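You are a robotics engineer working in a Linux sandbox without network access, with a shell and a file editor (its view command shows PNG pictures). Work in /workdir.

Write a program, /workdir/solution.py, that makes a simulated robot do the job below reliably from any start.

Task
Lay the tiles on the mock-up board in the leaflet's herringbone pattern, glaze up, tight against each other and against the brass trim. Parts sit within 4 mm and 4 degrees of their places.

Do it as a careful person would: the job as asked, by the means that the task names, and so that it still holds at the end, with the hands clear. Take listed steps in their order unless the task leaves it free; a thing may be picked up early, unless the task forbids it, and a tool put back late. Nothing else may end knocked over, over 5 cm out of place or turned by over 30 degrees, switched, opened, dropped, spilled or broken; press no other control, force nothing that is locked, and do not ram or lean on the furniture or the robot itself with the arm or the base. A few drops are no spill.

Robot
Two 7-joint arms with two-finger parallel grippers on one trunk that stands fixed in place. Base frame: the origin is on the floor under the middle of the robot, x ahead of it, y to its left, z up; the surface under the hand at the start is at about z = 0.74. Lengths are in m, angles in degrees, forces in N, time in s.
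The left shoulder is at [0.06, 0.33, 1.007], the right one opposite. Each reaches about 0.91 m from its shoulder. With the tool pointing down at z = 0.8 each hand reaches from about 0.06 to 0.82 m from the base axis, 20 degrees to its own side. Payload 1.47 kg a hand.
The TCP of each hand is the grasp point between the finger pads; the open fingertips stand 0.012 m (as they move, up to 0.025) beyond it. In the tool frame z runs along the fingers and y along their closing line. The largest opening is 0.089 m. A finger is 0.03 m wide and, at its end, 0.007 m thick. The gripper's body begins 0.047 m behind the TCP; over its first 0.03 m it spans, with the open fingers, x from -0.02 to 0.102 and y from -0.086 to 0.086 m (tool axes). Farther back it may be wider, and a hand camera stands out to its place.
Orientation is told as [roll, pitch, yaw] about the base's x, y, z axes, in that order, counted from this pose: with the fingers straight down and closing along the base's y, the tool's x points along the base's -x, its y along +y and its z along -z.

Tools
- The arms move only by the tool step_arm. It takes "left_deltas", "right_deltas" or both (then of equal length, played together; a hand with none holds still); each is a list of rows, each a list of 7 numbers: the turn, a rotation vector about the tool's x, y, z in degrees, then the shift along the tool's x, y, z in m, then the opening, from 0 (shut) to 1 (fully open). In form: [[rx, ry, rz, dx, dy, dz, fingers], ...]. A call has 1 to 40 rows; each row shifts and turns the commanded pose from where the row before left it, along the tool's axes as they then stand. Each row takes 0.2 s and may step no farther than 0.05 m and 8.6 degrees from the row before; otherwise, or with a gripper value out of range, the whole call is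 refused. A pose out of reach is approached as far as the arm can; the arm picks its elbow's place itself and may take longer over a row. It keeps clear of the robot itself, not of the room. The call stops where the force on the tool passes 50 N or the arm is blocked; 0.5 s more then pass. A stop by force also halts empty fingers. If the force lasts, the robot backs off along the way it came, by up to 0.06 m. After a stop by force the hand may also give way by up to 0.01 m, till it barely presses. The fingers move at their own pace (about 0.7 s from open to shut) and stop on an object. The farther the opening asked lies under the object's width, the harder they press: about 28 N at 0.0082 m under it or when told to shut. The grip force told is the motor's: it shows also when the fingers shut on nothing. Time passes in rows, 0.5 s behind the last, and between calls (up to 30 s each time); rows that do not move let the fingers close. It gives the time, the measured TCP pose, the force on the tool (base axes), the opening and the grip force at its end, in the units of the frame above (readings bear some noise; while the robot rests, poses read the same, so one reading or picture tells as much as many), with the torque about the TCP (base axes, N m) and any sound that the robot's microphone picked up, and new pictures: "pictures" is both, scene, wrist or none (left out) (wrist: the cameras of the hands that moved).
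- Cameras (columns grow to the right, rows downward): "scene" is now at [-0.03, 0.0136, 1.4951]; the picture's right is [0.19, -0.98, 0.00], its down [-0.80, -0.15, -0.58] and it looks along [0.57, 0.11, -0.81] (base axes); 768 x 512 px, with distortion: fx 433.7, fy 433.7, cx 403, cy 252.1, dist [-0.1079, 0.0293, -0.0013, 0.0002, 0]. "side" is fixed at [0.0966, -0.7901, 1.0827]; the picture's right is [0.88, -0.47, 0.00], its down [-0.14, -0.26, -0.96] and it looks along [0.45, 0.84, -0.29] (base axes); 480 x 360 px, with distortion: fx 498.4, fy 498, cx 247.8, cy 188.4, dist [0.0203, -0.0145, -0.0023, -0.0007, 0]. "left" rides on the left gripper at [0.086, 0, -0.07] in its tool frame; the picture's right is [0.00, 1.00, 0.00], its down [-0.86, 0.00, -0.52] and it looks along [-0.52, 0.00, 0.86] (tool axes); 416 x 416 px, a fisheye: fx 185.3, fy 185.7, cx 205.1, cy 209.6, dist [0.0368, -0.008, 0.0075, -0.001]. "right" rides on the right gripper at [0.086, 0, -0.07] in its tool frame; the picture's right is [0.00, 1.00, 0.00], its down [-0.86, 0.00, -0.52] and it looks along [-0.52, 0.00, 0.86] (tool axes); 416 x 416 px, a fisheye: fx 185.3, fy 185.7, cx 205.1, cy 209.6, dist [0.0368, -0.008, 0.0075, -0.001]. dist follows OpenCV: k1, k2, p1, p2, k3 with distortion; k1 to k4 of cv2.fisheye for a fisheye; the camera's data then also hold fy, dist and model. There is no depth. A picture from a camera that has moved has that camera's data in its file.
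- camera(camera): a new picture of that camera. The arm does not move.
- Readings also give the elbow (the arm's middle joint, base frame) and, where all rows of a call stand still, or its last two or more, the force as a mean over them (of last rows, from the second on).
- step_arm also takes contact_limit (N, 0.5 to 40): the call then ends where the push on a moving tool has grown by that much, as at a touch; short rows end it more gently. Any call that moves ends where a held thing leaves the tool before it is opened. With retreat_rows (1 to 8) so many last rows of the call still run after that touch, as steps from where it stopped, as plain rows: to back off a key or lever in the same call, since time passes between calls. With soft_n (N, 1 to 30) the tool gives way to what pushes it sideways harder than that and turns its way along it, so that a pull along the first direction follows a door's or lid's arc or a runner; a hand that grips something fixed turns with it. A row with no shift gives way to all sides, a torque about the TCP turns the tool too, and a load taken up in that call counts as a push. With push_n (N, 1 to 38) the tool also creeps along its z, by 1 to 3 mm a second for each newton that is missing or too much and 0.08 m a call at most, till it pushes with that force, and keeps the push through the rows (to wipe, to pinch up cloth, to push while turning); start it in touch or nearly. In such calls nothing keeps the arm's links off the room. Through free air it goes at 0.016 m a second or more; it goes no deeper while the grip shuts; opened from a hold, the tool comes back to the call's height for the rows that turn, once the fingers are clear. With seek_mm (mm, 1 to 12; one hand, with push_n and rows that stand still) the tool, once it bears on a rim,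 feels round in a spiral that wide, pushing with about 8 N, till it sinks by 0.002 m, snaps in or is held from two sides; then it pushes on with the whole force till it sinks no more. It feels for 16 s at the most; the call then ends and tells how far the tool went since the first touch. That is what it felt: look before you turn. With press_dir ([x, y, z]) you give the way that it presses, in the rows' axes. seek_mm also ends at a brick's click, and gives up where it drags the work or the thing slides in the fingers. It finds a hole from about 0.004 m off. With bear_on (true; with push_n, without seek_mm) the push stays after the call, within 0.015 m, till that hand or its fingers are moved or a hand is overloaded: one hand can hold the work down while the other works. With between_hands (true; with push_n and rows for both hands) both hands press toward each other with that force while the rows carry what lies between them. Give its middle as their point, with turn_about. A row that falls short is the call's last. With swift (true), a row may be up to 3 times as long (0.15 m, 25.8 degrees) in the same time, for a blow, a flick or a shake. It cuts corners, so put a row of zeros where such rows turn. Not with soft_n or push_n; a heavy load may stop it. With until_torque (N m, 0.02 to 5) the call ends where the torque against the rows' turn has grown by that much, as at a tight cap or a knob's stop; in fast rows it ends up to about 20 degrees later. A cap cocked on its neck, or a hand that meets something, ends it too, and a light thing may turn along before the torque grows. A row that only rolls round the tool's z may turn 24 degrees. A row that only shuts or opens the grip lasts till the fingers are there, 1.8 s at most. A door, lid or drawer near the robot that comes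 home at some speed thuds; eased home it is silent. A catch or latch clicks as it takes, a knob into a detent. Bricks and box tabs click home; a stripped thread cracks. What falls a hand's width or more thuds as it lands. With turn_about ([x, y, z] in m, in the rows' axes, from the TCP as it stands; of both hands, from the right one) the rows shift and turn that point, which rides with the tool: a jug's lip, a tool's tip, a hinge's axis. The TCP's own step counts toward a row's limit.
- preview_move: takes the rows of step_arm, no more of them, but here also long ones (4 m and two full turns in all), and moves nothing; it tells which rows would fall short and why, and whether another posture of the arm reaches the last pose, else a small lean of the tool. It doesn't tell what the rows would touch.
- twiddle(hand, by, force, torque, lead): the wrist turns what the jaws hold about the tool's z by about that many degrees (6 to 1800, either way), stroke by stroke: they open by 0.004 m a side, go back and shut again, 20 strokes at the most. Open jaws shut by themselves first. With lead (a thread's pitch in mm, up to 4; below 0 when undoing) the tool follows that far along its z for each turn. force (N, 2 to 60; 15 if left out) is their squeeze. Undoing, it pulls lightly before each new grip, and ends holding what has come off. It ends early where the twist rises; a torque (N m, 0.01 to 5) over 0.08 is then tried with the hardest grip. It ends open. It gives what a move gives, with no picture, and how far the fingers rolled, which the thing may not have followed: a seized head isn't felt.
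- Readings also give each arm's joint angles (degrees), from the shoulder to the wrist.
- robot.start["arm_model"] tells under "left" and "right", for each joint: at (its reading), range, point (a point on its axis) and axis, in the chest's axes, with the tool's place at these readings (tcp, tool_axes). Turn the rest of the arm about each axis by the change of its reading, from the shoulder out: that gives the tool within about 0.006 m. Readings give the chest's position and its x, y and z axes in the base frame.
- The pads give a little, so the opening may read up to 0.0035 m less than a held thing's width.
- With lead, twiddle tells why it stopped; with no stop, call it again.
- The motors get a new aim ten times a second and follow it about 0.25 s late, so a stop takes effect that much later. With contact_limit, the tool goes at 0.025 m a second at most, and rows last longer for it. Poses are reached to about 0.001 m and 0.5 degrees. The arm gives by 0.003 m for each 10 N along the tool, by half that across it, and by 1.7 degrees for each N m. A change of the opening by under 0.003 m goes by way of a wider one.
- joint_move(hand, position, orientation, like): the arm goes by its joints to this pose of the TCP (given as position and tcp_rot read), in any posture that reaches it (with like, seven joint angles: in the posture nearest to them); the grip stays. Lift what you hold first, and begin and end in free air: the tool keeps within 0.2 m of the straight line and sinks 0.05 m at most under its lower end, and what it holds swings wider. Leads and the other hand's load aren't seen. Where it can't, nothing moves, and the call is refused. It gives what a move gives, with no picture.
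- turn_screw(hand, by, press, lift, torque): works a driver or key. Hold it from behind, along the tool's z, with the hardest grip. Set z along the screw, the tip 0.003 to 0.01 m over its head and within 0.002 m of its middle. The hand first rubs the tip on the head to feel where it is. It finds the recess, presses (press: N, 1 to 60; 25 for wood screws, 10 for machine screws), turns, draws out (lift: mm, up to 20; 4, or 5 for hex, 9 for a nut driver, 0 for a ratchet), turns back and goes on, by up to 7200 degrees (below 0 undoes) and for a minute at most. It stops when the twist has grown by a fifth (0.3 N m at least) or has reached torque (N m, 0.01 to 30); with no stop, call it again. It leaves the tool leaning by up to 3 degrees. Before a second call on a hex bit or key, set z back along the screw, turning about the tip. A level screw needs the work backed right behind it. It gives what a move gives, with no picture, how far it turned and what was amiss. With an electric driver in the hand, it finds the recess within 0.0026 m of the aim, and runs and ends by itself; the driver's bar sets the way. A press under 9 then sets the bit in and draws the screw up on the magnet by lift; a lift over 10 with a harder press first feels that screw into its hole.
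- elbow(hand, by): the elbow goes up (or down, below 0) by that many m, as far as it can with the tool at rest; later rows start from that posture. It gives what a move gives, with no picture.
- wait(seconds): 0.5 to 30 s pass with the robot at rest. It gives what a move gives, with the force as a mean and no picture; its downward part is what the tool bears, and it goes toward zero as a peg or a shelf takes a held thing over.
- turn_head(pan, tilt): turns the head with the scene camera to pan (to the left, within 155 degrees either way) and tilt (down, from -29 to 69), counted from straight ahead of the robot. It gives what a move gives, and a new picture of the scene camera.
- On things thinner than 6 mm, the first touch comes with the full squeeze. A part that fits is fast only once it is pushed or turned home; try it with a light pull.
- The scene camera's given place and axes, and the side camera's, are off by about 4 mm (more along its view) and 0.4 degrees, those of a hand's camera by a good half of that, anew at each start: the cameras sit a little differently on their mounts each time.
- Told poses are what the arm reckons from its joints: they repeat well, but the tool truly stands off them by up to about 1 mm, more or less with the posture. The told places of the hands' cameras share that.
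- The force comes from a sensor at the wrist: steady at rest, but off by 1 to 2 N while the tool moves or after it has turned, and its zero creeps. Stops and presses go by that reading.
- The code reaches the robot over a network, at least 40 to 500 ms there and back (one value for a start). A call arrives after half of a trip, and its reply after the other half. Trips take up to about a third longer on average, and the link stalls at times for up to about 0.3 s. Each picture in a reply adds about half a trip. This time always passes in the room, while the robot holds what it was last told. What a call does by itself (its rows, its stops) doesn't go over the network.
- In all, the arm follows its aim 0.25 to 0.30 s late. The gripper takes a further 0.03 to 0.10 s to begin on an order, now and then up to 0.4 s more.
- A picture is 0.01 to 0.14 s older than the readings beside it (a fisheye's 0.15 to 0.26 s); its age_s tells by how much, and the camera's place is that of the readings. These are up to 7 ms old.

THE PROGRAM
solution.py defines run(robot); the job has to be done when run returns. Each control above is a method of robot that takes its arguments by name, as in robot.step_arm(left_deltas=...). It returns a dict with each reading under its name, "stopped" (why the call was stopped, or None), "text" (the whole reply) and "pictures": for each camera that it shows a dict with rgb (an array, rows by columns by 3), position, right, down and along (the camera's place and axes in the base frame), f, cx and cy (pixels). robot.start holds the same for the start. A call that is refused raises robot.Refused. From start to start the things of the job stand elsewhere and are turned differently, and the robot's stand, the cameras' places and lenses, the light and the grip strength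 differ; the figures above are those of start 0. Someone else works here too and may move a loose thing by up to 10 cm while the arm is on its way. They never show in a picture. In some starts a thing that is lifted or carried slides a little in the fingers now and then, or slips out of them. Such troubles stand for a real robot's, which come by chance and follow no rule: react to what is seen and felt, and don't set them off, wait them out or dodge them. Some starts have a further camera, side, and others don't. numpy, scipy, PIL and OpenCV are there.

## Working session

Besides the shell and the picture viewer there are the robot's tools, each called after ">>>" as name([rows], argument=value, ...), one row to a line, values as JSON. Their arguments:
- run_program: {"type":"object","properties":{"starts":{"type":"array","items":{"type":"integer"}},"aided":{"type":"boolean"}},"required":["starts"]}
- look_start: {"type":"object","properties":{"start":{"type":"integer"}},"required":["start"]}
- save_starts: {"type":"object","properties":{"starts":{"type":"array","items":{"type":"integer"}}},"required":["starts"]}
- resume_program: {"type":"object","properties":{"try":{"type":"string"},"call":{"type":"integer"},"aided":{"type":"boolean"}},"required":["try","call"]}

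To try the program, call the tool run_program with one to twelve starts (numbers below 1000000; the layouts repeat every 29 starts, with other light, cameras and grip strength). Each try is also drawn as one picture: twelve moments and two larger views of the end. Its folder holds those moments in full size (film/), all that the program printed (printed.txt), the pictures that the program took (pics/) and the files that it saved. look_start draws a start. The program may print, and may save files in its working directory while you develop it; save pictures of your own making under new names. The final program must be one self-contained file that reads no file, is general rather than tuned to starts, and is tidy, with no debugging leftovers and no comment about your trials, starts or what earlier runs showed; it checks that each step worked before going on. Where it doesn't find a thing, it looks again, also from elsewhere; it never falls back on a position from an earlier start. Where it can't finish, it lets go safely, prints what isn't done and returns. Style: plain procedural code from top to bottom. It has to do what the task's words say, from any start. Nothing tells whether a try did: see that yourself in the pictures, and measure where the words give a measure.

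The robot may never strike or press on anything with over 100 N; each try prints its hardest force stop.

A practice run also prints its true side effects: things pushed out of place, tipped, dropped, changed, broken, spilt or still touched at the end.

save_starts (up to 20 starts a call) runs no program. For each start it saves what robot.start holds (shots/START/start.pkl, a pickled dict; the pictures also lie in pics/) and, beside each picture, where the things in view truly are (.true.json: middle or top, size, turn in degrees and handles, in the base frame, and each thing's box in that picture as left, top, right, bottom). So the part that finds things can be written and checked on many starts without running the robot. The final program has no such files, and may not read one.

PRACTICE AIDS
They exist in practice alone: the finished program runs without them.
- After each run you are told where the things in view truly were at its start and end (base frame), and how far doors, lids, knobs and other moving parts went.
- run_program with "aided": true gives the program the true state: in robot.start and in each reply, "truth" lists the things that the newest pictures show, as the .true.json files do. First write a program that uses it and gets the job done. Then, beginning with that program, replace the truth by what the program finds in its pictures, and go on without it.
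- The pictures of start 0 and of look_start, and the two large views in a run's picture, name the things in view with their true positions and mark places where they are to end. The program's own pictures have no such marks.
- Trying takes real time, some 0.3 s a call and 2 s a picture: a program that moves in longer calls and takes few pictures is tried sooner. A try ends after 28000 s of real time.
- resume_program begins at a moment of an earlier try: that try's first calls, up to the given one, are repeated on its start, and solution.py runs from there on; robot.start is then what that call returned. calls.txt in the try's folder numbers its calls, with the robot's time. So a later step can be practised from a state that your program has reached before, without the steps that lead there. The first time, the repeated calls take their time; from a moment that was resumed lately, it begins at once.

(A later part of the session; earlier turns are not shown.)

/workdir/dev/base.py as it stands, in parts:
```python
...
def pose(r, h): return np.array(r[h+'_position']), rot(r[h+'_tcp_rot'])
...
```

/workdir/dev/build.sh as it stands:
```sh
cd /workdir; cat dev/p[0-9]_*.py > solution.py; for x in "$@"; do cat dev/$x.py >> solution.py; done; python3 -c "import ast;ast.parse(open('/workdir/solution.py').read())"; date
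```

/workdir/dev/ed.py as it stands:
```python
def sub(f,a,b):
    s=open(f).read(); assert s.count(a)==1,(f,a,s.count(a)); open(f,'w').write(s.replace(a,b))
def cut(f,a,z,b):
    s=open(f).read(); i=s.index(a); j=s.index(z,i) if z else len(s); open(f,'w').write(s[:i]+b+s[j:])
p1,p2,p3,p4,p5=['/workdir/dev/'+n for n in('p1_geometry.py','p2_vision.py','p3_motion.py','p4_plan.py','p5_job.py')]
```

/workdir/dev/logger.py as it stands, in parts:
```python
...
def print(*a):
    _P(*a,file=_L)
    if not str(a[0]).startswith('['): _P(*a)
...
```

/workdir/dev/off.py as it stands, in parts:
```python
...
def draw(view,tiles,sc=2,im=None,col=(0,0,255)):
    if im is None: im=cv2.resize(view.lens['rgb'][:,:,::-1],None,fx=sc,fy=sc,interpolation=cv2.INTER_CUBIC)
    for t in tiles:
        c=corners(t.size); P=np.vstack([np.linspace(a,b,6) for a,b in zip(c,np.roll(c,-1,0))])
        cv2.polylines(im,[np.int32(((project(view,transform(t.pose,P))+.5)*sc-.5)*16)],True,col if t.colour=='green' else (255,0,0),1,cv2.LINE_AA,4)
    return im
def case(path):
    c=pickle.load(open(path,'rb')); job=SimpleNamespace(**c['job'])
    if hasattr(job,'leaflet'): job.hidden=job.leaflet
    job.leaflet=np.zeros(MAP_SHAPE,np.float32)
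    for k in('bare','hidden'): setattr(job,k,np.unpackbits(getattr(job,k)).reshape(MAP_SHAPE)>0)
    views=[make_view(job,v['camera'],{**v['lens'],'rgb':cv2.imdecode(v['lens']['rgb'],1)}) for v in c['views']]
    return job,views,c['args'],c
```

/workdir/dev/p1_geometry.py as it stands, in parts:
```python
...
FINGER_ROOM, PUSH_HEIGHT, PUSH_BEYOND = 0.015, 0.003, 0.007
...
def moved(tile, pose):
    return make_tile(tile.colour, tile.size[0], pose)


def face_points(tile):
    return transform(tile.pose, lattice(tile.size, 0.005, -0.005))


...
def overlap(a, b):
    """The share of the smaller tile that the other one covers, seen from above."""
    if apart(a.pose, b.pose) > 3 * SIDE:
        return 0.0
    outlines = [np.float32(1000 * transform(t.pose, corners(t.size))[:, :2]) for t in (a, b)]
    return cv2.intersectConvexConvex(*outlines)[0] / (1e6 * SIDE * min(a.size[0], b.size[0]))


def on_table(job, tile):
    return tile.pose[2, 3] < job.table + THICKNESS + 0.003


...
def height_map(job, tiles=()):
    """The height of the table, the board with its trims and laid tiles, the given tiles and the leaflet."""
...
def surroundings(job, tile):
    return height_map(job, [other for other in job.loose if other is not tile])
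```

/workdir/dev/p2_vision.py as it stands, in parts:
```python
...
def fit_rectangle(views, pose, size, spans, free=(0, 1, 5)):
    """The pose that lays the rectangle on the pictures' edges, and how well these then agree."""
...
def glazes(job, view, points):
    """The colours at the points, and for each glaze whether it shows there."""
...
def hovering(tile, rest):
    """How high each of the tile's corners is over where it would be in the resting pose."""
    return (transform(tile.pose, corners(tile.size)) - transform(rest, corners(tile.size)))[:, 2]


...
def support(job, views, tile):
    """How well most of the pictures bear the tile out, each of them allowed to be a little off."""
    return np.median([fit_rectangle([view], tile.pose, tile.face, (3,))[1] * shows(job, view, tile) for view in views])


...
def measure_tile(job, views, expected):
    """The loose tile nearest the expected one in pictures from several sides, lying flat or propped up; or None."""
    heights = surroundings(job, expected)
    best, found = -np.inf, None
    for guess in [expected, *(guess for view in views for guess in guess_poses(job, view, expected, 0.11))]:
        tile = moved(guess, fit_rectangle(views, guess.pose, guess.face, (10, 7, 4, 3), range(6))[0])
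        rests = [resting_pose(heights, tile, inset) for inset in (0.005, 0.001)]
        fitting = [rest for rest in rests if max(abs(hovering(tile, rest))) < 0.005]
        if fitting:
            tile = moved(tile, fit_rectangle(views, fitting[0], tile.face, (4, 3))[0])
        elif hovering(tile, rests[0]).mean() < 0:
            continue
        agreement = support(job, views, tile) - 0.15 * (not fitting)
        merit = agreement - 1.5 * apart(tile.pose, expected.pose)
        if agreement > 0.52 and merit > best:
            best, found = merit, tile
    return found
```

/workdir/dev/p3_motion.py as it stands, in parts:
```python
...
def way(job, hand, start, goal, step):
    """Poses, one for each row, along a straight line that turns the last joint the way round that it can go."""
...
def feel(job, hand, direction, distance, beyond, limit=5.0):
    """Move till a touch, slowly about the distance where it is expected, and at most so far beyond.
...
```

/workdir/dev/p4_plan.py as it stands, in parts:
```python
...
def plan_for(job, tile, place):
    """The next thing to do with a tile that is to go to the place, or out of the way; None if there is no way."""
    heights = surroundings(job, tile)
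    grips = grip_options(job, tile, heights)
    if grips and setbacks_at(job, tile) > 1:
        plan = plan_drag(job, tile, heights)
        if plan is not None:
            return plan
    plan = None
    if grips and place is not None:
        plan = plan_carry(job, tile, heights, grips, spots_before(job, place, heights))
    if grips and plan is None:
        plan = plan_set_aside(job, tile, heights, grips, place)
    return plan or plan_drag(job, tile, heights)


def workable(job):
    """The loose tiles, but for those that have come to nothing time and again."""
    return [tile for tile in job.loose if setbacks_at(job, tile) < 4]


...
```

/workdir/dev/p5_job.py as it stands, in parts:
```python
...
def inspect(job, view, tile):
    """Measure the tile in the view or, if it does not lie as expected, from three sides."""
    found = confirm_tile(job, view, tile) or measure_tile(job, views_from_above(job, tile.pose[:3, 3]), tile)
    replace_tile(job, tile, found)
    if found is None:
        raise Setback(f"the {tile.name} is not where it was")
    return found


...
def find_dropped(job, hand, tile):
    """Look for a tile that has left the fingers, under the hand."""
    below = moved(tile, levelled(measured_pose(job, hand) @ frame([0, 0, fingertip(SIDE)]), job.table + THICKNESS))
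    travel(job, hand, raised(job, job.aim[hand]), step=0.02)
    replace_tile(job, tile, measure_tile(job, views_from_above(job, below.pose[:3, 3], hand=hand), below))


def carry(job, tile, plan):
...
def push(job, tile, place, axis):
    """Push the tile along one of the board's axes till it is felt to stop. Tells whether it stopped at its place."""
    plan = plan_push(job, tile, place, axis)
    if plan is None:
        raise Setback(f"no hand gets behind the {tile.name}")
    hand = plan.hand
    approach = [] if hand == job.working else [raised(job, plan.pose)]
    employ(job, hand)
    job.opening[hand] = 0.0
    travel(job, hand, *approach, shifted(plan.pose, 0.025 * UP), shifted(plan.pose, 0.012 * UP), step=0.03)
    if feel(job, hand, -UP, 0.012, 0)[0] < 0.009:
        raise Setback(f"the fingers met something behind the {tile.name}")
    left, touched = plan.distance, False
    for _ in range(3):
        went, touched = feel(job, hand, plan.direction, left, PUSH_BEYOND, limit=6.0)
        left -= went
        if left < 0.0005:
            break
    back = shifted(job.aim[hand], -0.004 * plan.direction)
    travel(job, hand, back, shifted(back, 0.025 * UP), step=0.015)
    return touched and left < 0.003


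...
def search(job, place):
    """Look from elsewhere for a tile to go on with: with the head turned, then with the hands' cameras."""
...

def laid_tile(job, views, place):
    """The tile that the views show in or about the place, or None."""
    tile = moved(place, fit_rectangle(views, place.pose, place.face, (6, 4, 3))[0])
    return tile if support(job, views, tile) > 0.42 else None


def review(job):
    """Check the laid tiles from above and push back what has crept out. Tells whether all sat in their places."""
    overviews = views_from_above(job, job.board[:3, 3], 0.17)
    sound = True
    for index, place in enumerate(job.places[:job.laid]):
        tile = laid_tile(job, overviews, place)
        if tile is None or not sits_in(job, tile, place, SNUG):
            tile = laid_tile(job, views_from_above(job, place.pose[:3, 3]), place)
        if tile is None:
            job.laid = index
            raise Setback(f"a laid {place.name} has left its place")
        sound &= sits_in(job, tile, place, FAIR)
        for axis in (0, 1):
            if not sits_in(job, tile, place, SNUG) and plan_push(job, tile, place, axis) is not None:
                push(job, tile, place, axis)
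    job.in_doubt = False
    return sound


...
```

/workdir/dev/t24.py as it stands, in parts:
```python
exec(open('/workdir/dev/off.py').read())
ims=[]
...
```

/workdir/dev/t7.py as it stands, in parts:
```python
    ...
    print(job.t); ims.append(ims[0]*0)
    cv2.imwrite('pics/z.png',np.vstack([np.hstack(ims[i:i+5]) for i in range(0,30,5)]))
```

>>> run_program(starts=[6,4,28,19], aided=true)

```text
start 6: the program ran to its end; ended at 1324 s after 499 calls; force stops 0; side effects: none; picture: runs/011_start6/film.png
truly, at the start (base frame, m): green half tile middle [0.771, -0.018, 0.745], turned -179.0 degrees; white backsplash tile middle [0.669, 0.52, 0.745], turned 177.0 degrees; white backsplash tile middle [0.777, 0.075, 0.745], turned -177.0 degrees; white half tile middle [0.359, 0.106, 0.745], turned -135.0 degrees; green half tile middle [0.847, 0.649, 0.745], turned 69.0 degrees; green backsplash tile middle [0.456, 0.675, 0.745], turned -175.0 degrees; green backsplash tile middle [0.661, 0.045, 0.745], turned -107.0 degrees; green backsplash tile middle [0.398, 0.455, 0.745], turned -89.0 degrees; green half tile middle [0.494, 0.778, 0.745], turned 126.0 degrees; white half tile middle [0.524, -0.184, 0.745], turned -82.0 degrees; white backsplash tile middle [0.579, 0.034, 0.745], turned -87.0 degrees; white backsplash tile middle [0.745, 0.695, 0.745], turned -91.0 degrees; white backsplash tile middle [0.535, 0.552, 0.745], turned -99.0 degrees; green half tile middle [0.443, 0.088, 0.745], turned -85.0 degrees; green backsplash tile middle [0.637, 0.636, 0.745], turned 135.0 degrees
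truly, at the end (base frame, m): green half tile middle [0.536, 0.425, 0.763], turned -90.0 degrees; white backsplash tile middle [0.636, 0.201, 0.763], turned 90.0 degrees; white backsplash tile middle [0.636, 0.4, 0.763], turned -90.0 degrees; white half tile middle [0.586, 0.425, 0.763], turned -90.0 degrees; green half tile middle [0.535, 0.227, 0.763], turned 180.0 degrees; green backsplash tile middle [0.66, 0.276, 0.763], turned 180.0 degrees; green backsplash tile middle [0.611, 0.326, 0.763], turned 0.0 degrees; green backsplash tile middle [0.561, 0.376, 0.763], turned 0.0 degrees; green half tile middle [0.685, 0.226, 0.763], turned 90.0 degrees; white half tile middle [0.685, 0.177, 0.763], turned -90.0 degrees; white backsplash tile middle [0.685, 0.351, 0.763], turned -90.0 degrees; white backsplash tile middle [0.536, 0.301, 0.763], turned 90.0 degrees; white backsplash tile middle [0.585, 0.251, 0.763], turned -90.0 degrees; green half tile middle [0.685, 0.425, 0.763], turned 0.0 degrees; green backsplash tile middle [0.561, 0.177, 0.763], turned 180.0 degrees
Setback: the green half tile slipped out of the fingers
Setback: the white tile slipped out of the fingers
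Setback: the white tile is not where it was
Setback: the white tile slipped out of the fingers
Setback: the white half tile slipped out of the fingers
Setback: the white half tile slipped out of the fingers
Setback: the white half tile slipped out of the fingers
Setback: the green tile slipped out of the fingers
Setback: the white tile slipped out of the fingers
All 15 tiles are laid and checked.

start 4: the program ran to its end; ended at 1324 s after 481 calls; force stops 0; side effects: none; picture: runs/011_start4/film.png
truly, at the start (base frame, m): green half tile middle [0.816, -0.323, 0.745], turned -10.0 degrees; white backsplash tile middle [0.66, 0.359, 0.745], turned 102.0 degrees; white backsplash tile middle [0.74, -0.172, 0.745], turned 83.0 degrees; white half tile middle [0.405, -0.039, 0.745], turned -106.0 degrees; green half tile middle [0.817, 0.359, 0.745], turned 117.0 degrees; green backsplash tile middle [0.414, 0.503, 0.745], turned -116.0 degrees; green backsplash tile middle [0.663, -0.162, 0.745], turned -83.0 degrees; green backsplash tile middle [0.395, 0.349, 0.745], turned -120.0 degrees; green half tile middle [0.533, 0.462, 0.745], turned -141.0 degrees; white half tile middle [0.625, -0.29, 0.745], turned -126.0 degrees; white backsplash tile middle [0.582, -0.146, 0.745], turned -85.0 degrees; white backsplash tile middle [0.888, 0.513, 0.745], turned -81.0 degrees; white backsplash tile middle [0.571, 0.352, 0.745], turned -80.0 degrees; green half tile middle [0.418, -0.204, 0.745], turned 134.0 degrees; green backsplash tile middle [0.663, 0.584, 0.745], turned -88.0 degrees
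truly, at the end (base frame, m): green half tile middle [0.685, 0.027, 0.763], turned 0.0 degrees; white backsplash tile middle [0.685, 0.151, 0.763], turned 90.0 degrees; white backsplash tile middle [0.585, 0.052, 0.763], turned 90.0 degrees; white half tile middle [0.586, 0.226, 0.763], turned -90.0 degrees; green half tile middle [0.535, 0.027, 0.763], turned 90.0 degrees; green backsplash tile middle [0.56, -0.023, 0.763], turned 180.0 degrees; green backsplash tile middle [0.56, 0.176, 0.763], turned 0.0 degrees; green backsplash tile middle [0.611, 0.126, 0.763], turned 0.0 degrees; green half tile middle [0.685, 0.226, 0.763], turned -180.0 degrees; white half tile middle [0.685, -0.023, 0.763], turned -90.0 degrees; white backsplash tile middle [0.636, 0.001, 0.763], turned -90.0 degrees; white backsplash tile middle [0.535, 0.101, 0.763], turned -90.0 degrees; white backsplash tile middle [0.636, 0.201, 0.763], turned -90.0 degrees; green half tile middle [0.536, 0.226, 0.763], turned 180.0 degrees; green backsplash tile middle [0.66, 0.076, 0.763], turned -180.0 degrees
Setback: the green tile slipped out of the fingers
Setback: the white half tile slipped out of the fingers
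Setback: the white tile slipped out of the fingers
Setback: the white tile slipped out of the fingers
Setback: the white tile slipped out of the fingers
Setback: the green half tile slipped out of the fingers
Setback: the green half tile slipped out of the fingers
All 15 tiles are laid and checked.

start 28: the program ran to its end; ended at 1408 s after 486 calls; force stops 0; side effects: none; picture: runs/011_start28/film.png
truly, at the start (base frame, m): green half tile middle [0.592, -0.362, 0.745], turned 92.0 degrees; white backsplash tile middle [0.659, 0.367, 0.745], turned -90.0 degrees; white backsplash tile middle [0.866, -0.149, 0.745], turned -79.0 degrees; white half tile middle [0.441, -0.145, 0.745], turned -40.0 degrees; green half tile middle [0.752, 0.311, 0.745], turned 142.0 degrees; green backsplash tile middle [0.411, 0.493, 0.745], turned 129.0 degrees; green backsplash tile middle [0.725, -0.151, 0.745], turned -92.0 degrees; green backsplash tile middle [0.394, 0.275, 0.745], turned -33.0 degrees; green half tile middle [0.469, 0.385, 0.745], turned -15.0 degrees; white half tile middle [0.76, -0.249, 0.745], turned -104.0 degrees; white backsplash tile middle [0.61, -0.151, 0.745], turned -102.0 degrees; white backsplash tile middle [0.828, 0.471, 0.745], turned 105.0 degrees; white backsplash tile middle [0.57, 0.368, 0.745], turned -90.0 degrees; green half tile middle [0.345, -0.202, 0.745], turned -107.0 degrees; green backsplash tile middle [0.715, 0.514, 0.745], turned -114.0 degrees
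truly, at the end (base frame, m): green half tile middle [0.685, 0.027, 0.763], turned 90.0 degrees; white backsplash tile middle [0.685, 0.151, 0.763], turned -90.0 degrees; white backsplash tile middle [0.536, 0.101, 0.763], turned -90.0 degrees; white half tile middle [0.586, 0.226, 0.763], turned 0.0 degrees; green half tile middle [0.535, 0.027, 0.763], turned 180.0 degrees; green backsplash tile middle [0.611, 0.126, 0.763], turned 0.0 degrees; green backsplash tile middle [0.561, -0.023, 0.763], turned 180.0 degrees; green backsplash tile middle [0.561, 0.176, 0.763], turned 0.0 degrees; green half tile middle [0.685, 0.226, 0.763], turned 0.0 degrees; white half tile middle [0.685, -0.023, 0.763], turned -90.0 degrees; white backsplash tile middle [0.636, 0.002, 0.763], turned -90.0 degrees; white backsplash tile middle [0.586, 0.052, 0.763], turned 90.0 degrees; white backsplash tile middle [0.636, 0.201, 0.763], turned -90.0 degrees; green half tile middle [0.536, 0.226, 0.763], turned -90.0 degrees; green backsplash tile middle [0.66, 0.076, 0.763], turned -180.0 degrees
Setback: the green half tile slipped out of the fingers
Setback: the fingers did not close on the green half tile
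Setback: the white tile slipped out of the fingers
Setback: the white tile slipped out of the fingers
Setback: the white tile slipped out of the fingers
Setback: the green tile slipped out of the fingers
Setback: the green tile slipped out of the fingers
Setback: the green tile slipped out of the fingers
All 15 tiles are laid and checked.

start 19: the program ran to its end; ended at 1517 s after 550 calls; force stops 0; side effects: none; picture: runs/011_start19/film.png
truly, at the start (base frame, m): green half tile middle [0.769, -0.453, 0.745], turned -45.0 degrees; white backsplash tile middle [0.733, 0.308, 0.745], turned -31.0 degrees; white backsplash tile middle [0.814, -0.28, 0.745], turned 10.0 degrees; white half tile middle [0.456, -0.259, 0.745], turned 13.0 degrees; green half tile middle [0.91, 0.293, 0.745], turned 37.0 degrees; green backsplash tile middle [0.457, 0.361, 0.745], turned -150.0 degrees; green backsplash tile middle [0.694, -0.274, 0.745], turned 120.0 degrees; green backsplash tile middle [0.463, 0.166, 0.745], turned 179.0 degrees; green half tile middle [0.61, 0.465, 0.745], turned 177.0 degrees; white half tile middle [0.602, -0.391, 0.745], turned -123.0 degrees; white backsplash tile middle [0.581, -0.298, 0.745], turned -4.0 degrees; white backsplash tile middle [0.822, 0.451, 0.745], turned 83.0 degrees; white backsplash tile middle [0.582, 0.282, 0.745], turned -112.0 degrees; green half tile middle [0.474, -0.401, 0.745], turned 131.0 degrees; green backsplash tile middle [0.715, 0.496, 0.745], turned 112.0 degrees
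truly, at the end (base frame, m): green half tile middle [0.735, -0.073, 0.763], turned 0.0 degrees; white backsplash tile middle [0.636, -0.048, 0.763], turned -90.0 degrees; white backsplash tile middle [0.686, -0.099, 0.763], turned 90.0 degrees; white half tile middle [0.636, 0.126, 0.763], turned 0.0 degrees; green half tile middle [0.586, -0.073, 0.763], turned 0.0 degrees; green backsplash tile middle [0.611, -0.123, 0.763], turned 180.0 degrees; green backsplash tile middle [0.661, 0.026, 0.763], turned 180.0 degrees; green backsplash tile middle [0.611, 0.076, 0.763], turned 180.0 degrees; green half tile middle [0.735, 0.126, 0.763], turned -180.0 degrees; white half tile middle [0.735, -0.123, 0.763], turned -90.0 degrees; white backsplash tile middle [0.735, 0.051, 0.763], turned 90.0 degrees; white backsplash tile middle [0.586, 0.001, 0.763], turned 90.0 degrees; white backsplash tile middle [0.686, 0.101, 0.763], turned -90.0 degrees; green half tile middle [0.586, 0.126, 0.763], turned 180.0 degrees; green backsplash tile middle [0.71, -0.024, 0.763], turned -180.0 degrees
Setback: the fingers did not close on the green half tile
Setback: the green half tile slipped out of the fingers
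Setback: the white tile slipped out of the fingers
Setback: the white tile slipped out of the fingers
Setback: the white half tile slipped out of the fingers
Setback: the green tile slipped out of the fingers
Setback: the green tile slipped out of the fingers
Setback: the green tile slipped out of the fingers
Setback: the white tile slipped out of the fingers
Setback: the green half tile did not go home
All 15 tiles are laid and checked.
```

```bash
cd /workdir; for r in runs/011*; do echo $r; grep -e "measure_tile" -e "drag:" -e "None" $r/log.txt | grep -v "confirm_tile.*None" | sed -e 's/measure_tile/M/' -e 's/ gap.*\]//' -e 's/ tile//' | cut -c1-150; grep NOTE $r/log.txt | cut -c1-330; done
```

```text
runs/011_start19
[101.0] M: #3 green half [0.7085, 0.1311, 0.7728] yaw 88.5 tilt 15.3 | true green h d=[-0.4, -0.6, -1.0] yaw 179.0 tilt 14 a=0.91 off 1 cpu 2.5
[125.9] M: #5 green half [0.7088, 0.1315, 0.7727] yaw -1.2 tilt 15.5 | true green h d=[-0.2, -0.2, -1.1] yaw 179.0 tilt 14 a=0.91 off 0 cpu 2.8
[260.8] M: #11 white [0.6476, 0.1279, 0.7746] yaw 80.2 tilt 8.4 | true white b d=[-1.4, -0.4, -0.3] yaw -98.0 tilt 8 a=0.94 off 1 cpu 5.8
[288.5] M: #13 white [0.6477, 0.1282, 0.7746] yaw 82.1 tilt 9.1 | true white b d=[-1.2, -0.1, -0.3] yaw -98.0 tilt 8 a=0.94 off 0 cpu 5.3
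[312.0] M: #14 white [0.6578, 0.1046, 0.7727] yaw 85.5 tilt 6.6 | true white b d=[-1.2, -0.8, -0.2] yaw -95.0 tilt 6 a=0.95 off 3 cpu 5.4
[341.4] M: #15 white [0.6588, 0.1062, 0.7728] yaw 85.4 tilt 6.6 | true white b d=[-0.2, 0.8, -0.1] yaw -95.0 tilt 6 a=0.98 off 2 cpu 5.7
[425.4] M: #18 white half [0.5035, -0.1194, 0.7587] yaw -34.9 tilt 17.0 | true white h d=[-0.0, -0.5, -0.1] yaw 57.0 tilt 16 a=0.89 off 14
[459.8] M: #19 white half [0.5036, -0.1194, 0.7587] yaw 57.2 tilt 17.0 | true white h d=[0.1, -0.6, -0.0] yaw 57.0 tilt 16 a=0.92 off 0
[578.7] M: #24 green half [0.5863, 0.1254, 0.7677] yaw 0.5 tilt 0.0 | true green h d=[0.3, -0.6, -0.3] yaw -180.0 tilt 0 a=0.86 off 1 cpu 2.9
[668.2] M: #29 green [0.684, -0.2173, 0.7589] yaw 93.3 tilt 11.9 | true green b d=[-0.1, -0.2, -1.0] yaw 94.0 tilt 11 a=0.82 off 1 cpu 2.6
[693.6] M: #31 green [0.6857, -0.2184, 0.7589] yaw 94.2 tilt 12.0 | true green b d=[1.6, -1.3, -1.0] yaw 94.0 tilt 11 a=0.84 off 2 cpu 2.7
[714.5] M: #32 green [0.6742, -0.1517, 0.7677] yaw 122.2 tilt 0.0 | true green b d=[0.2, -1.7, -0.3] yaw 123.0 tilt 0 a=0.79 off 3 cpu 5.2
[751.6] M: #34 green [0.672, -0.1402, 0.7677] yaw 113.1 tilt 0.0 | true green b d=[1.0, -1.2, -0.3] yaw 114.0 tilt 0 a=0.87 off 3 cpu 5.8
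[771.3] drag: right lean 15 open 0.015 spot [ 0.659 -0.115  0.768] cost 30.3
[1112.3] drag: left lean 15 open 0.015 spot [0.775 0.488 0.75 ] cost 30.6
[1144.4] M: #54 white [0.64, 0.1983, 0.7582] yaw 177.6 tilt 25.6 | true white b d=[-0.1, 0.2, -1.3] yaw -2.0 tilt 22 a=0.61 off 75 cpu 3.9
[1172.6] M: #56 white [0.6395, 0.1984, 0.7584] yaw -2.1 tilt 23.0 | true white b d=[-0.6, 0.5, -1.2] yaw -2.0 tilt 22 a=0.92 off 1 cpu 3.4
[1234.5] laid_tile: None
[1264.2] drag: left lean 55 open 0.015 spot [0.843 0.353 0.75 ] cost 30.9
[1324.4] M: #63 green half [0.5708, -0.0751, 0.7709] yaw -0.6 tilt 3.3 | true green h d=[-0.1, -0.8, 2.9] yaw 0.0 tilt 0 a=0.91 off 16 cpu 3.4
[1353.2] M: #65 green half [0.5709, -0.0748, 0.7677] yaw 89.1 tilt 0.0 | true green h d=[-0.1, -0.8, -0.3] yaw 0.0 tilt 0 a=0.85 off 0 cpu 3.9
runs/011_start28
[93.2] M: #2 green half [0.7413, 0.3024, 0.75] yaw 60.9 tilt 0.0 | true green h d=[0.3, 1.4, 0.0] yaw 151.0 tilt 0 a=0.83 off 8 cpu 2.0
[211.1] M: #7 white [0.6618, 0.303, 0.7649] yaw 89.2 tilt 18.1 | true white b d=[-0.1, 1.5, 0.2] yaw -91.0 tilt 18 a=0.90 off 5 cpu 3.5
[237.1] M: #8 white [0.6623, 0.3027, 0.7641] yaw 89.1 tilt 19.2 | true white b d=[0.3, 1.1, -0.7] yaw -91.0 tilt 18 a=0.76 off 1 cpu 4.1
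[262.1] M: #9 white [0.667, 0.1833, 0.7754] yaw 88.3 tilt 8.8 | true white b d=[0.1, 1.1, 0.5] yaw -91.0 tilt 9 a=0.94 off 1 cpu 4.9
[291.2] M: #10 white [0.6671, 0.1834, 0.7753] yaw 88.7 tilt 9.0 | true white b d=[0.1, 1.2, 0.4] yaw -91.0 tilt 9 a=0.92 off 0 cpu 5.5
[320.1] M: #12 white [0.6698, 0.1362, 0.768] yaw 90.2 tilt 0.0 | true white b d=[-0.2, 0.2, 0.0] yaw -90.0 tilt 0 a=0.98 off 1 cpu 3.8
[394.5] M: #14 white [0.614, 0.2087, 0.7731] yaw 91.2 tilt 6.6 | true white b d=[-0.0, 1.3, 0.1] yaw -89.0 tilt 6 a=0.90 off 1 cpu 5.2
[421.5] M: #16 white [0.6135, 0.2088, 0.7731] yaw 91.0 tilt 6.6 | true white b d=[-0.4, 1.3, 0.1] yaw -89.0 tilt 6 a=0.93 off 0 cpu 5.6
[516.2] M: #21 white half [0.57, 0.2269, 0.7728] yaw -0.3 tilt 12.0 | true white h d=[0.0, 1.0, -0.1] yaw 0.0 tilt 12 a=0.93 off 15 cpu 3.9
[658.6] M: #27 green [0.5256, 0.1745, 0.768] yaw -6.6 tilt 0.0 | true green b d=[-1.4, 0.5, 0.0] yaw -7.0 tilt 0 a=0.93 off 2 cpu 4.3
[749.9] M: #31 green [0.555, 0.1976, 0.778] yaw 26.2 tilt 0.0 | true green b d=[1.0, 1.6, 0.0] yaw 26.0 tilt 0 a=0.88 off 1 cpu 4.7
[789.7] M: #32 green [0.5868, 0.1315, 0.7732] yaw 4.9 tilt 15.4 | true green b d=[0.7, 1.8, -0.6] yaw 5.0 tilt 12 a=0.77 off 3 cpu 4.8
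[821.2] M: #33 green [0.5864, 0.1315, 0.7735] yaw 4.7 tilt 13.7 | true green b d=[0.4, 1.6, -0.4] yaw 5.0 tilt 12 a=0.89 off 0 cpu 5.2
[1119.8] drag: left lean 15 open 0.015 spot [0.738 0.465 0.75 ] cost 30.9
[1143.8] M: #43 white [0.742, 0.4546, 0.75] yaw 76.9 tilt 0.0 | true white b d=[-0.0, 1.6, 0.0] yaw 77.0 tilt 0 a=0.93 off 11 cpu 2.2
[1204.7] drag: right lean 30 open 0.015 spot [ 0.769 -0.322  0.75 ] cost 32.0
runs/011_start4
[390.0] M: #8 green [0.5269, 0.2013, 0.7781] yaw 130.9 tilt 0.0 | true green b d=[0.9, 0.3, 0.1] yaw -49.0 tilt 0 a=0.85 off 4 cpu 4.5
[592.2] M: #15 white half [0.6647, -0.0598, 0.7681] yaw 88.4 tilt 0.0 | true white h d=[-0.3, 0.2, 0.1] yaw -91.0 tilt 0 a=0.96 off 1 cpu 3.3
[726.3] M: #21 white [0.6757, -0.0992, 0.7635] yaw 80.3 tilt 16.3 | true white b d=[-0.2, 1.2, -0.3] yaw 80.0 tilt 17 a=0.93 off 5 cpu 5.2
[755.8] M: #23 white [0.6757, -0.0986, 0.762] yaw 80.5 tilt 15.8 | true white b d=[-0.1, 1.8, -1.8] yaw 80.0 tilt 17 a=0.85 off 1 cpu 5.5
[780.1] M: #24 white [0.6424, -0.0736, 0.7692] yaw 86.6 tilt 19.5 | true white b d=[-0.6, 1.0, 0.5] yaw 87.0 tilt 21 a=0.95 off 16 cpu 5.0
[809.1] M: #26 white [0.6425, -0.0741, 0.7689] yaw 87.1 tilt 19.8 | true white b d=[-0.5, 0.6, 0.2] yaw 87.0 tilt 21 a=0.96 off 0 cpu 5.3
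[833.6] M: #27 white [0.5933, -0.0008, 0.7742] yaw 90.4 tilt 13.1 | true white b d=[-0.5, 1.2, 0.4] yaw 91.0 tilt 14 a=0.97 off 3 cpu 5.5
[862.9] M: #29 white [0.5943, -0.0012, 0.7732] yaw 90.4 tilt 15.5 | true white b d=[0.6, 0.9, -0.6] yaw 91.0 tilt 14 a=0.89 off 1 cpu 5.5
[932.4] drag: left lean 55 open 0.015 spot [0.719 0.577 0.75 ] cost 31.8
[956.6] M: #34 white [0.7237, 0.5739, 0.7501] yaw 100.4 tilt 0.0 | true white b d=[0.7, -0.1, 0.1] yaw -79.0 tilt 0 a=0.93 off 6 cpu 2.2
[1033.7] M: #37 green half [0.5685, 0.0677, 0.7781] yaw 3.5 tilt 0.0 | true green h d=[0.5, 0.7, 0.1] yaw 94.0 tilt 0 a=0.91 off 1 cpu 5.3
[1073.7] M: #38 green half [0.5694, 0.0678, 0.7781] yaw 92.3 tilt 0.0 | true green h d=[0.4, 0.8, 0.1] yaw 93.0 tilt 0 a=0.84 off 1 cpu 4.1
[1091.5] drag: left lean 15 open 0.015 spot [0.567 0.097 0.778] cost 30.3
[1110.5] M: #41 green half [0.5682, 0.0769, 0.7781] yaw -0.5 tilt 0.0 | true green h d=[1.2, -0.1, 0.1] yaw 90.0 tilt 0 a=0.93 off 20 cpu 3.7
[1110.5] drag: left lean 15 open 0.015 spot [0.598 0.077 0.778] cost 30.3
[1135.6] M: #43 green half [0.5864, 0.0754, 0.7781] yaw 0.1 tilt 0.0 | true green h d=[0.4, 0.4, 0.1] yaw 90.0 tilt 0 a=0.86 off 12 cpu 3.6
[1135.6] drag: left lean 15 open 0.015 spot [0.616 0.076 0.778] cost 30.3
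[1159.4] M: #45 green half [0.5867, 0.0753, 0.7781] yaw -0.0 tilt 0.0 | true green h d=[0.7, 0.3, 0.1] yaw 90.0 tilt 0 a=0.89 off 30 cpu 3.4
[1159.4] drag: left lean 15 open 0.015 spot [0.617 0.075 0.778] cost 30.3
[1183.6] M: #47 green half [0.5874, 0.0753, 0.7781] yaw -0.6 tilt 0.0 | true green h d=[0.4, 0.3, 0.1] yaw 90.0 tilt 0 a=0.82 off 29 cpu 3.8
runs/011_start6
[84.9] M: #2 green half [0.5925, 0.5815, 0.7571] yaw 21.6 tilt 10.5 | true green h d=[0.6, -0.4, 1.1] yaw 111.0 tilt 10 a=0.89 off 6 cpu 3.7
[170.7] M: #4 white [0.5942, 0.0804, 0.7594] yaw 94.6 tilt 11.9 | true white b d=[0.1, 0.4, -0.5] yaw -85.0 tilt 11 a=0.88 off 1 cpu 3.7
[196.7] M: #5 white [0.594, 0.0803, 0.7591] yaw 94.6 tilt 11.5 | true white b d=[-0.0, 0.3, -0.8] yaw -85.0 tilt 11 a=0.91 off 0 cpu 3.4
[223.7] M: #7 white [0.6703, 0.3362, 0.7683] yaw 90.3 tilt 0.0 | true white b d=[0.3, 0.2, 0.3] yaw -90.0 tilt 0 a=0.95 off 1 cpu 4.1
[280.3] M: #10 None cpu 2.1
[315.9] M: #12 white [0.6345, 0.3293, 0.7731] yaw 87.1 tilt 11.9 | true white b d=[-0.5, 0.2, 0.2] yaw -93.0 tilt 11 a=0.95 off 23 cpu 5.0
[342.6] M: #14 white [0.6345, 0.3287, 0.7731] yaw 87.2 tilt 12.0 | true white b d=[-0.5, -0.3, 0.2] yaw -93.0 tilt 11 a=0.97 off 1 cpu 5.7
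[424.9] M: #16 white half [0.4859, 0.2894, 0.7683] yaw 79.4 tilt 0.0 | true white h d=[-0.1, -0.6, 0.3] yaw -101.0 tilt 0 a=0.95 off 1 cpu 2.1
[457.1] M: #18 white half [0.501, 0.3099, 0.7683] yaw 82.0 tilt 0.0 | true white h d=[0.0, -0.1, 0.3] yaw -98.0 tilt 0 a=0.95 off 1 cpu 3.8
[490.8] M: #19 white half [0.4974, 0.3097, 0.7683] yaw 83.8 tilt 0.0 | true white h d=[-0.6, -0.3, 0.3] yaw -96.0 tilt 0 a=0.96 off 3 cpu 3.6
[510.0] drag: right lean 30 open 0.015 spot [0.506 0.28  0.768] cost 30.3
[539.6] M: #22 white half [0.5047, 0.2828, 0.7683] yaw 83.7 tilt 0.0 | true white h d=[-0.3, -0.2, 0.3] yaw -96.0 tilt 0 a=0.94 off 3 cpu 2.0
[769.6] M: #30 green [0.596, 0.3705, 0.7783] yaw -1.9 tilt 0.0 | true green b d=[0.0, -0.5, 0.3] yaw 178.0 tilt 0 a=0.89 off 1 cpu 4.6
[853.6] M: #33 green half [0.5925, 0.5813, 0.7566] yaw 22.2 tilt 10.3 | true green h d=[0.6, -0.6, 0.7] yaw 111.0 tilt 10 a=0.88 off 0 cpu 3.7
[1054.7] drag: left lean 30 open 0.015 spot [0.715 0.701 0.75 ] cost 30.3
[1086.1] M: #39 white [0.598, 0.5112, 0.7503] yaw 175.1 tilt 0.0 | true white b d=[-0.0, 0.2, 0.3] yaw 175.0 tilt 0 a=0.96 off 72 cpu 3.5
[1102.1] drag: left lean 15 open 0.015 spot [0.622 0.529 0.75 ] cost 30.3
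[1171.7] M: #44 green half [0.847, 0.6495, 0.7503] yaw 69.5 tilt 0.0 | true green h d=[0.0, 0.5, 0.3] yaw 69.0 tilt 0 a=0.99 off 3
[1171.7] drag: left lean 55 open 0.015 spot [0.768 0.664 0.75 ] cost 30.8
[1199.9] M: #46 green half [0.7701, 0.6643, 0.7503] yaw 69.0 tilt 0.0 | true green h d=[0.1, 0.3, 0.3] yaw 69.0 tilt 0 a=0.89 off 2
```

```bash
cd /workdir; cat > dev/lg.sh <<'E'
# lg.sh run t0 t1 [play]
awk -F'[][]' -v a=$2 -v b=$3 '{if($2+0>0)t=$2+0; if(t>=a&&t<=b)print}' runs/$1/log.txt | grep -v -e "${4:-play:}" -e plan_push -e "dir \[-0.0, -0.0, -1.0\] left .* False" | sed -e 's/COUNT.*/COUNT/' -e 's/measure_tile/M/' -e 's/confirm_tile/C/' -e 's/fit_rectangle: //' -e 's/ tile//g' | cut -c1-190
E
bash dev/lg.sh 011_start4 1030 1092;  bash dev/lg.sh 011_start4 1183 1225; echo; bash dev/lg.sh 011_start19 1213 1256 | grep -v "laid_tile: [gw]";  bash dev/lg.sh 011_start19 1280 1400; echo; bash dev/lg.sh 011_start6 255 300
```

```text
[1033.7] M: #37 green half [0.5685, 0.0677, 0.7781] yaw 3.5 tilt 0.0 | true green h d=[0.5, 0.7, 0.1] yaw 94.0 tilt 0 a=0.91 off 1 gap [-32.1, -40.5, -10.0] cpu 5.3
Setback: the green half slipped out of the fingers
[1047.9] take_stock: laid 13 loose 2 strays ['green half [0.5685, 0.0677, 0.7781] yaw 3.5 tilt 0.0']
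[1047.9] choose: green half [0.5685, 0.0677, 0.7781] yaw 3.5 tilt 0.0 
[1055.7] C: #37 green half [0.5688, 0.0679, 0.7781] yaw 4.5 tilt 0.0 | true green h d=[0.8, 0.9, 0.1] yaw 94.0 tilt 0 a=0.90 off 0 gap [-32.4, -40.7, -10.0]
[1055.7] carry: left lean 0 open 0.07 spot [0.521 0.012 0.768] cost 0.3
[] INJECTED DROP
[1073.7] M: #38 green half [0.5694, 0.0678, 0.7781] yaw 92.3 tilt 0.0 | true green h d=[0.4, 0.8, 0.1] yaw 93.0 tilt 0 a=0.84 off 1 gap [-33.0, -40.6, -10.0] cpu 4.1
Setback: the green half slipped out of the fingers
[1084.0] take_stock: laid 13 loose 2 strays ['green half [0.5694, 0.0678, 0.7781] yaw 92.3 tilt 0.0']
[1084.0] choose: green half [0.5694, 0.0678, 0.7781] yaw 92.3 tilt 0.0 
[1091.5] C: #39 green half [0.5682, 0.067, 0.7781] yaw 92.4 tilt 0.0 | true green h d=[-0.8, -0.0, 0.1] yaw 93.0 tilt 0 a=0.71 off 1 gap [-31.8, -39.8, -10.0]
[1091.5] drag: left lean 15 open 0.015 spot [0.567 0.097 0.778] cost 30.3
[1183.6] M: #47 green half [0.5874, 0.0753, 0.7781] yaw -0.6 tilt 0.0 | true green h d=[0.4, 0.3, 0.1] yaw 90.0 tilt 0 a=0.82 off 29 gap [-51.0, -48.2, -10.0] cpu 3.8
[1183.6] carry: left lean 0 open 0.07 spot [0.521 0.012 0.768] cost 0.8
[] in hand [0.6 0.  1.5] 0.8 deg, agree 0.85
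[1198.4] feel:   dir [-0.0, -0.0, -1.0] left -4.2 True
[1201.1] C: #47 green half [0.5216, 0.013, 0.7681] yaw -1.2 tilt 0.0 | true green h d=[0.6, 1.0, 0.1] yaw 90.0 tilt 0 a=0.96 off 1 gap [14.7, 14.3, 0.0]
[1207.9] feel:   dir [1.0, -0.0, 0.0] left -1.0 True
[1218.1] feel:   dir [0.0, 1.0, 0.0] left -0.4 True
[1221.0] C: #47 green half [0.5363, 0.027, 0.7681] yaw -0.3 tilt 0.0 | true green h d=[0.3, -0.0, 0.1] yaw 90.0 tilt 0 a=0.92 off 0 gap [0.1, 0.2, 0.0]

[1218.7] take_stock: laid 13 loose 2 strays []
[1234.5] laid_tile: None
[1251.5] choose: green half [0.9091, 0.2919, 0.7497] yaw 37.6 tilt 0.0 
[] in hand [-2.9  0.   6. ] 16.7 deg, agree 0.49
[1289.8] feel:   dir [-0.0, -0.0, -1.0] left 0.3 True
[1292.8] C: #61 green half [0.5721, -0.0914, 0.7677] yaw -4.1 tilt 0.0 | true green h d=[0.1, -1.4, -0.3] yaw -3.0 tilt 0 a=0.90 off 3 gap [13.7, 17.5, 0.0]
[1302.4] feel:   dir [-0.0, 1.0, 0.0] left -2.1 False
[1305.2] C: #62 None
[1324.4] M: #63 green half [0.5708, -0.0751, 0.7709] yaw -0.6 tilt 3.3 | true green h d=[-0.1, -0.8, 2.9] yaw 0.0 tilt 0 a=0.91 off 16 gap [15.1, 1.2, -3.2] cpu 3.4
Setback: the green half did not go home
[1335.7] take_stock: laid 13 loose 2 strays ['green half [0.5708, -0.0751, 0.7709] yaw -0.6 tilt 3.3']
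[1335.7] choose: green half [0.5708, -0.0751, 0.7709] yaw -0.6 tilt 3.3 
[1343.9] C: #64 None
[1353.2] M: #65 green half [0.5709, -0.0748, 0.7677] yaw 89.1 tilt 0.0 | true green h d=[-0.1, -0.8, -0.3] yaw 0.0 tilt 0 a=0.85 off 0 gap [15.0, 0.9, -0.0] cpu 3.9
[1363.8] feel:   dir [1.0, 0.0, 0.0] left -1.3 True
[1373.0] feel:   dir [-0.0, 1.0, 0.0] left -1.5 True
[1375.9] C: #66 green half [0.5844, -0.0737, 0.7677] yaw -0.8 tilt 0.0 | true green h d=[-1.6, -0.7, -0.3] yaw 0.0 tilt 0 a=0.87 off 1 gap [1.5, -0.2, 0.0]
[1383.1] take_stock: laid 14 loose 1 strays []
[1398.3] laid_tile: green half gap [-0.2, 2.3] 0.3 a=0.56 | true green h d=[0.0, -3.3, -0.3] yaw -180.0 tilt 0

[267.7] laid_tile: green half gap [-0.1, -0.6] 0.0 a=0.86 | true green h d=[0.3, 0.7, 0.3] yaw 0.0 tilt 0
[267.7] laid_tile: white gap [0.7, -0.3] 0.1 a=0.97 | true white b d=[-0.5, -0.1, 0.3] yaw -90.0 tilt 0
[267.7] choose: white [0.533, 0.5508, 0.7503] yaw 81.2 tilt 0.0 
[270.8] C: #9 None
[280.3] M: #10 None cpu 2.1
Setback: the white is not where it was
[287.5] take_stock: laid 2 loose 13 strays []
[287.5] choose: white [0.7756, 0.076, 0.7503] yaw 3.9 tilt 0.0 
[295.5] C: #11 white [0.7767, 0.0751, 0.7503] yaw 3.8 tilt 0.0 | true white b d=[-0.3, 0.1, 0.3] yaw -177.0 tilt 0 a=0.87 off 1
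[295.5] carry: left lean 20 open 0.07 spot [0.62  0.385 0.768] cost 3.6
```

```bash
cd /workdir; cat > dev/show.py <<'E'
exec(open('/workdir/dev/off.py').read())
rows=[]
for a in sys.argv[1:]:
    r,n=a.split(':'); job,views,args,c=case(f'runs/{r}/case{int(n):03d}.pkl')
    ims=[draw(v,[args[0]],1)[30:350,30:386].copy() for v in views]; cv2.putText(ims[0],a,(3,14),0,.5,(0,255,255))
    ims+=[ims[0]*0]*(3-len(ims)); rows.append(np.hstack(ims))
    if c['truth']: print(a,[(t['name'],t['centre'],t['yaw'],t['tilt']) for t in c['truth'] if norm(np.array(t['centre'])-args[0].pose[:3,3])<.06])
cv2.imwrite('pics/z.png',np.vstack(rows))
E
python3 dev/show.py 011_start6:10 011_start19:63 011_start4:38 011_start19:54
```

```text
011_start6:10 [('white backsplash tile', [0.535, 0.552, 0.745], -99.0, 0)]
011_start19:63 [('green half tile', [0.571, -0.074, 0.763], 0.0, 0)]
011_start4:38 [('white backsplash tile', [0.586, 0.051, 0.763], 90.0, 0), ('green half tile', [0.569, 0.067, 0.773], 93.0, 0), ('white backsplash tile', [0.536, 0.101, 0.763], -90.0, 0)]
011_start19:54 [('white half tile', [0.636, 0.126, 0.763], 0.0, 0), ('green backsplash tile', [0.611, 0.076, 0.763], -180.0, 0), ('green half tile', [0.586, 0.126, 0.763], -180.0, 0)]
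```

View /workdir/pics/z.png

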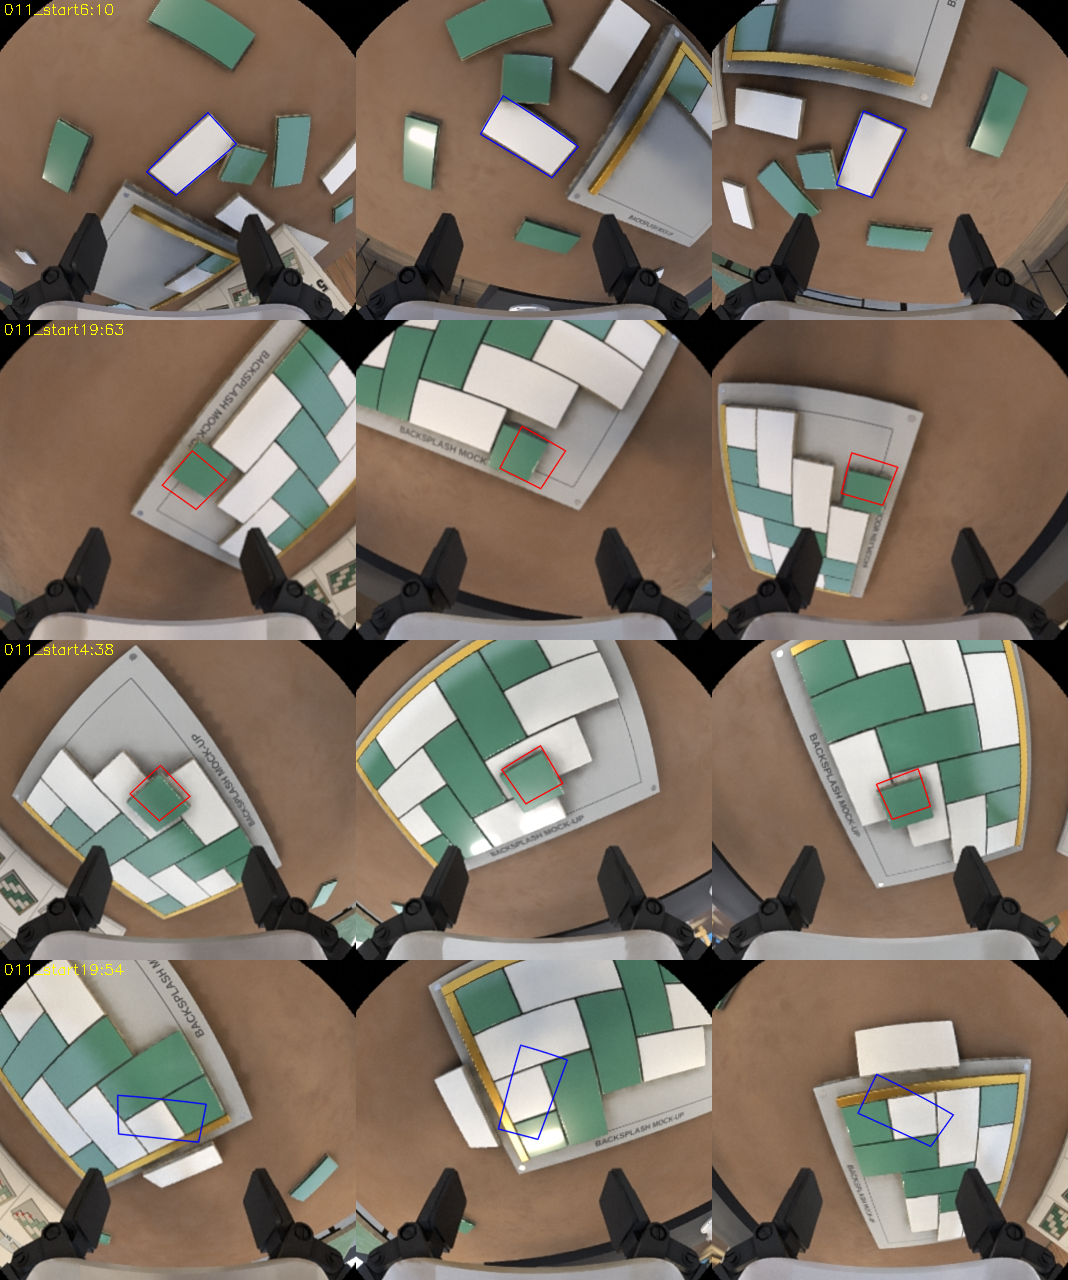

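```bash
cd /workdir; python3 - <<'E'
exec(open('dev/ed.py').read())
sub(p1,"def on_table(",'''def lies_on(upper, lower):
    return upper.pose[2, 3] > lower.pose[2, 3] + 0.003 and overlap(upper, lower) > 0.005


def on_table(''')
sub(p1,'''    return height_map(job, [other for other in job.loose if other is not tile])
''','''    """The height of all that lies under the tile or beside it."""
    return height_map(job, [other for other in job.loose if other is not tile and not lies_on(other, tile)])
''')
sub(p4,'''None if there is no way."""
    heights = surroundings(job, tile)
''','''None if there is no way."""
    if any(lies_on(other, tile) for other in workable(job)):
        return None
    heights = surroundings(job, tile)
''')
sub(p2,"max(abs(hovering(tile, rest))) < 0.005]","max(abs(hovering(tile, rest))) < 0.0062]")
sub(p5,"    left, touched = plan.distance, False\n","    left = plan.distance\n")
sub(p5,'''        went, touched = feel(job, hand, plan.direction, left, PUSH_BEYOND, limit=6.0)
        left -= went
''','''        left -= feel(job, hand, plan.direction, left, PUSH_BEYOND, limit=6.0)[0]
''')
sub(p5,"    return touched and left < 0.003","    return left < 0.003")
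sub(p5,"Tells whether it stopped at its place.","Tells whether it got to its place.")
sub(p5,'''hand=hand), below))
''','''hand=hand), below))
    job.at_work_on = tile
''')
E
grep -h "laid_tile" runs/011*/log.txt | sed -e 's/.*laid_tile: //' | awk '{for(i=1;i<=NF;i++) if($i~/^a=/) print $i, $0}' | sort | head -12 | cut -c8-140; grep -c "laid_tile" runs/011*/log.txt; grep -A1 "laid_tile: None" runs/011*/log.txt -h | cut -c1-100;  grep -A5 "laid_tile: None" runs/011*/log.txt -h | grep laid_tile; cat runs/011*/log.txt | grep -o "F=\[[^]]*\]" | tr -d 'F=[],' | awk '{print sqrt($1*$1+$2*$2+$3*$3)}' | sort -n | tail -5;  grep -h confirm_tile runs/011*/log.txt | grep -o "a=0.[0-9]*" | sort | head -12 | tr '\n' ' '; grep -h "play:" runs/011*/log.txt | python3 -c "
import sys,re,numpy as np
Q=np.array([eval(re.search(r'q=(\[.*?\])',l)[1]) for l in sys.stdin]); print(Q.min(0),Q.max(0))"
```

```text
green tile gap [-0.9, 0.3] 1.4 a=0.46 | true green b d=[1.5, 0.4, 0.1] yaw -180.0 tilt 0
green tile gap [-1.1, 1.0] 2.0 a=0.47 | true green b d=[0.5, -1.4, -0.3] yaw -180.0 tilt 0
green tile gap [-0.6, 0.8] 0.6 a=0.53 | true green b d=[1.3, -0.1, 0.1] yaw -180.0 tilt 0
green tile gap [0.0, 0.8] 0.7 a=0.54 | true green b d=[0.6, -0.1, 0.1] yaw -180.0 tilt 0
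green tile gap [2.0, 1.3] 2.0 a=0.55 | true green b d=[-2.0, -1.4, -0.3] yaw -180.0 tilt 0
green half tile gap [-0.2, 2.3] 0.3 a=0.56 | true green h d=[0.0, -3.3, -0.3] yaw -180.0 tilt 0
green tile gap [0.7, 1.7] 2.1 a=0.57 | true green b d=[-0.7, -1.8, -0.3] yaw -180.0 tilt 0
green tile gap [-0.2, 0.2] 1.4 a=0.58 | true green b d=[-0.0, 1.2, 0.0] yaw -180.0 tilt 0
green tile gap [1.1, 1.1] 1.5 a=0.58 | true green b d=[-1.1, -1.2, -0.3] yaw -180.0 tilt 0
green half tile gap [-0.4, -0.7] 0.3 a=0.60 | true green h d=[1.0, 0.7, 0.1] yaw -180.0 tilt 0
green half tile gap [-0.8, -0.8] 1.5 a=0.60 | true green h d=[0.7, 1.3, 0.0] yaw 0.0 tilt 0
green tile gap [-1.3, 0.8] 2.0 a=0.60 | true green b d=[0.6, -1.3, -0.3] yaw 180.0 tilt 0
runs/011_start19/log.txt:63
runs/011_start28/log.txt:33
runs/011_start4/log.txt:59
runs/011_start6/log.txt:32
[1234.5] laid_tile: None
[1236.4] play:    r n=3 [0.6426, 0.0155, 0.8778] e=[-0.5, 0.1, 0.1] F=[-0.3, -0.5, 0.6] w=0.0887 f=0
[1234.5] laid_tile: None
[1243.1] laid_tile: green tile gap [-1.7, 1.6] 0.2 a=0.72 | true green b d=[1.0, -2.0, -0.3] yaw -180.0 tilt 0
[1243.1] laid_tile: green tile gap [1.1, 1.1] 1.5 a=0.58 | true green b d=[-1.1, -1.2, -0.3] yaw -180.0 tilt 0
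6.31823
6.69776
6.79853
6.87968
9.32845
a=0.62 a=0.63 a=0.63 a=0.64 a=0.65 a=0.66 a=0.67 a=0.67 a=0.68 a=0.68 a=0.69 a=0.70 [-164  -75  -65   42  -51   15 -145] [ 84  85 144 161  84 104 145]
```

```bash
cd /workdir; python3 - <<'E'
exec(open('dev/ed.py').read())
cut(p5,"def laid_tile(","def review(",'''def laid_tile(job, views, place):
    """The tile in or about the place, or None. Joints between like tiles are faint, so its glaze alone will do."""
    tile = moved(place, fit_rectangle(views, place.pose, place.face, (6, 4, 3))[0])
    glazed = np.any([glazes(job, view, face_points(tile))[1][tile.colour] for view in views], axis=0)
    return tile if glazed.mean() > 0.92 or support(job, views, tile) > 0.5 else None


''')
E
bash dev/build.sh logger
```

```text
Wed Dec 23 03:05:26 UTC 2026
```

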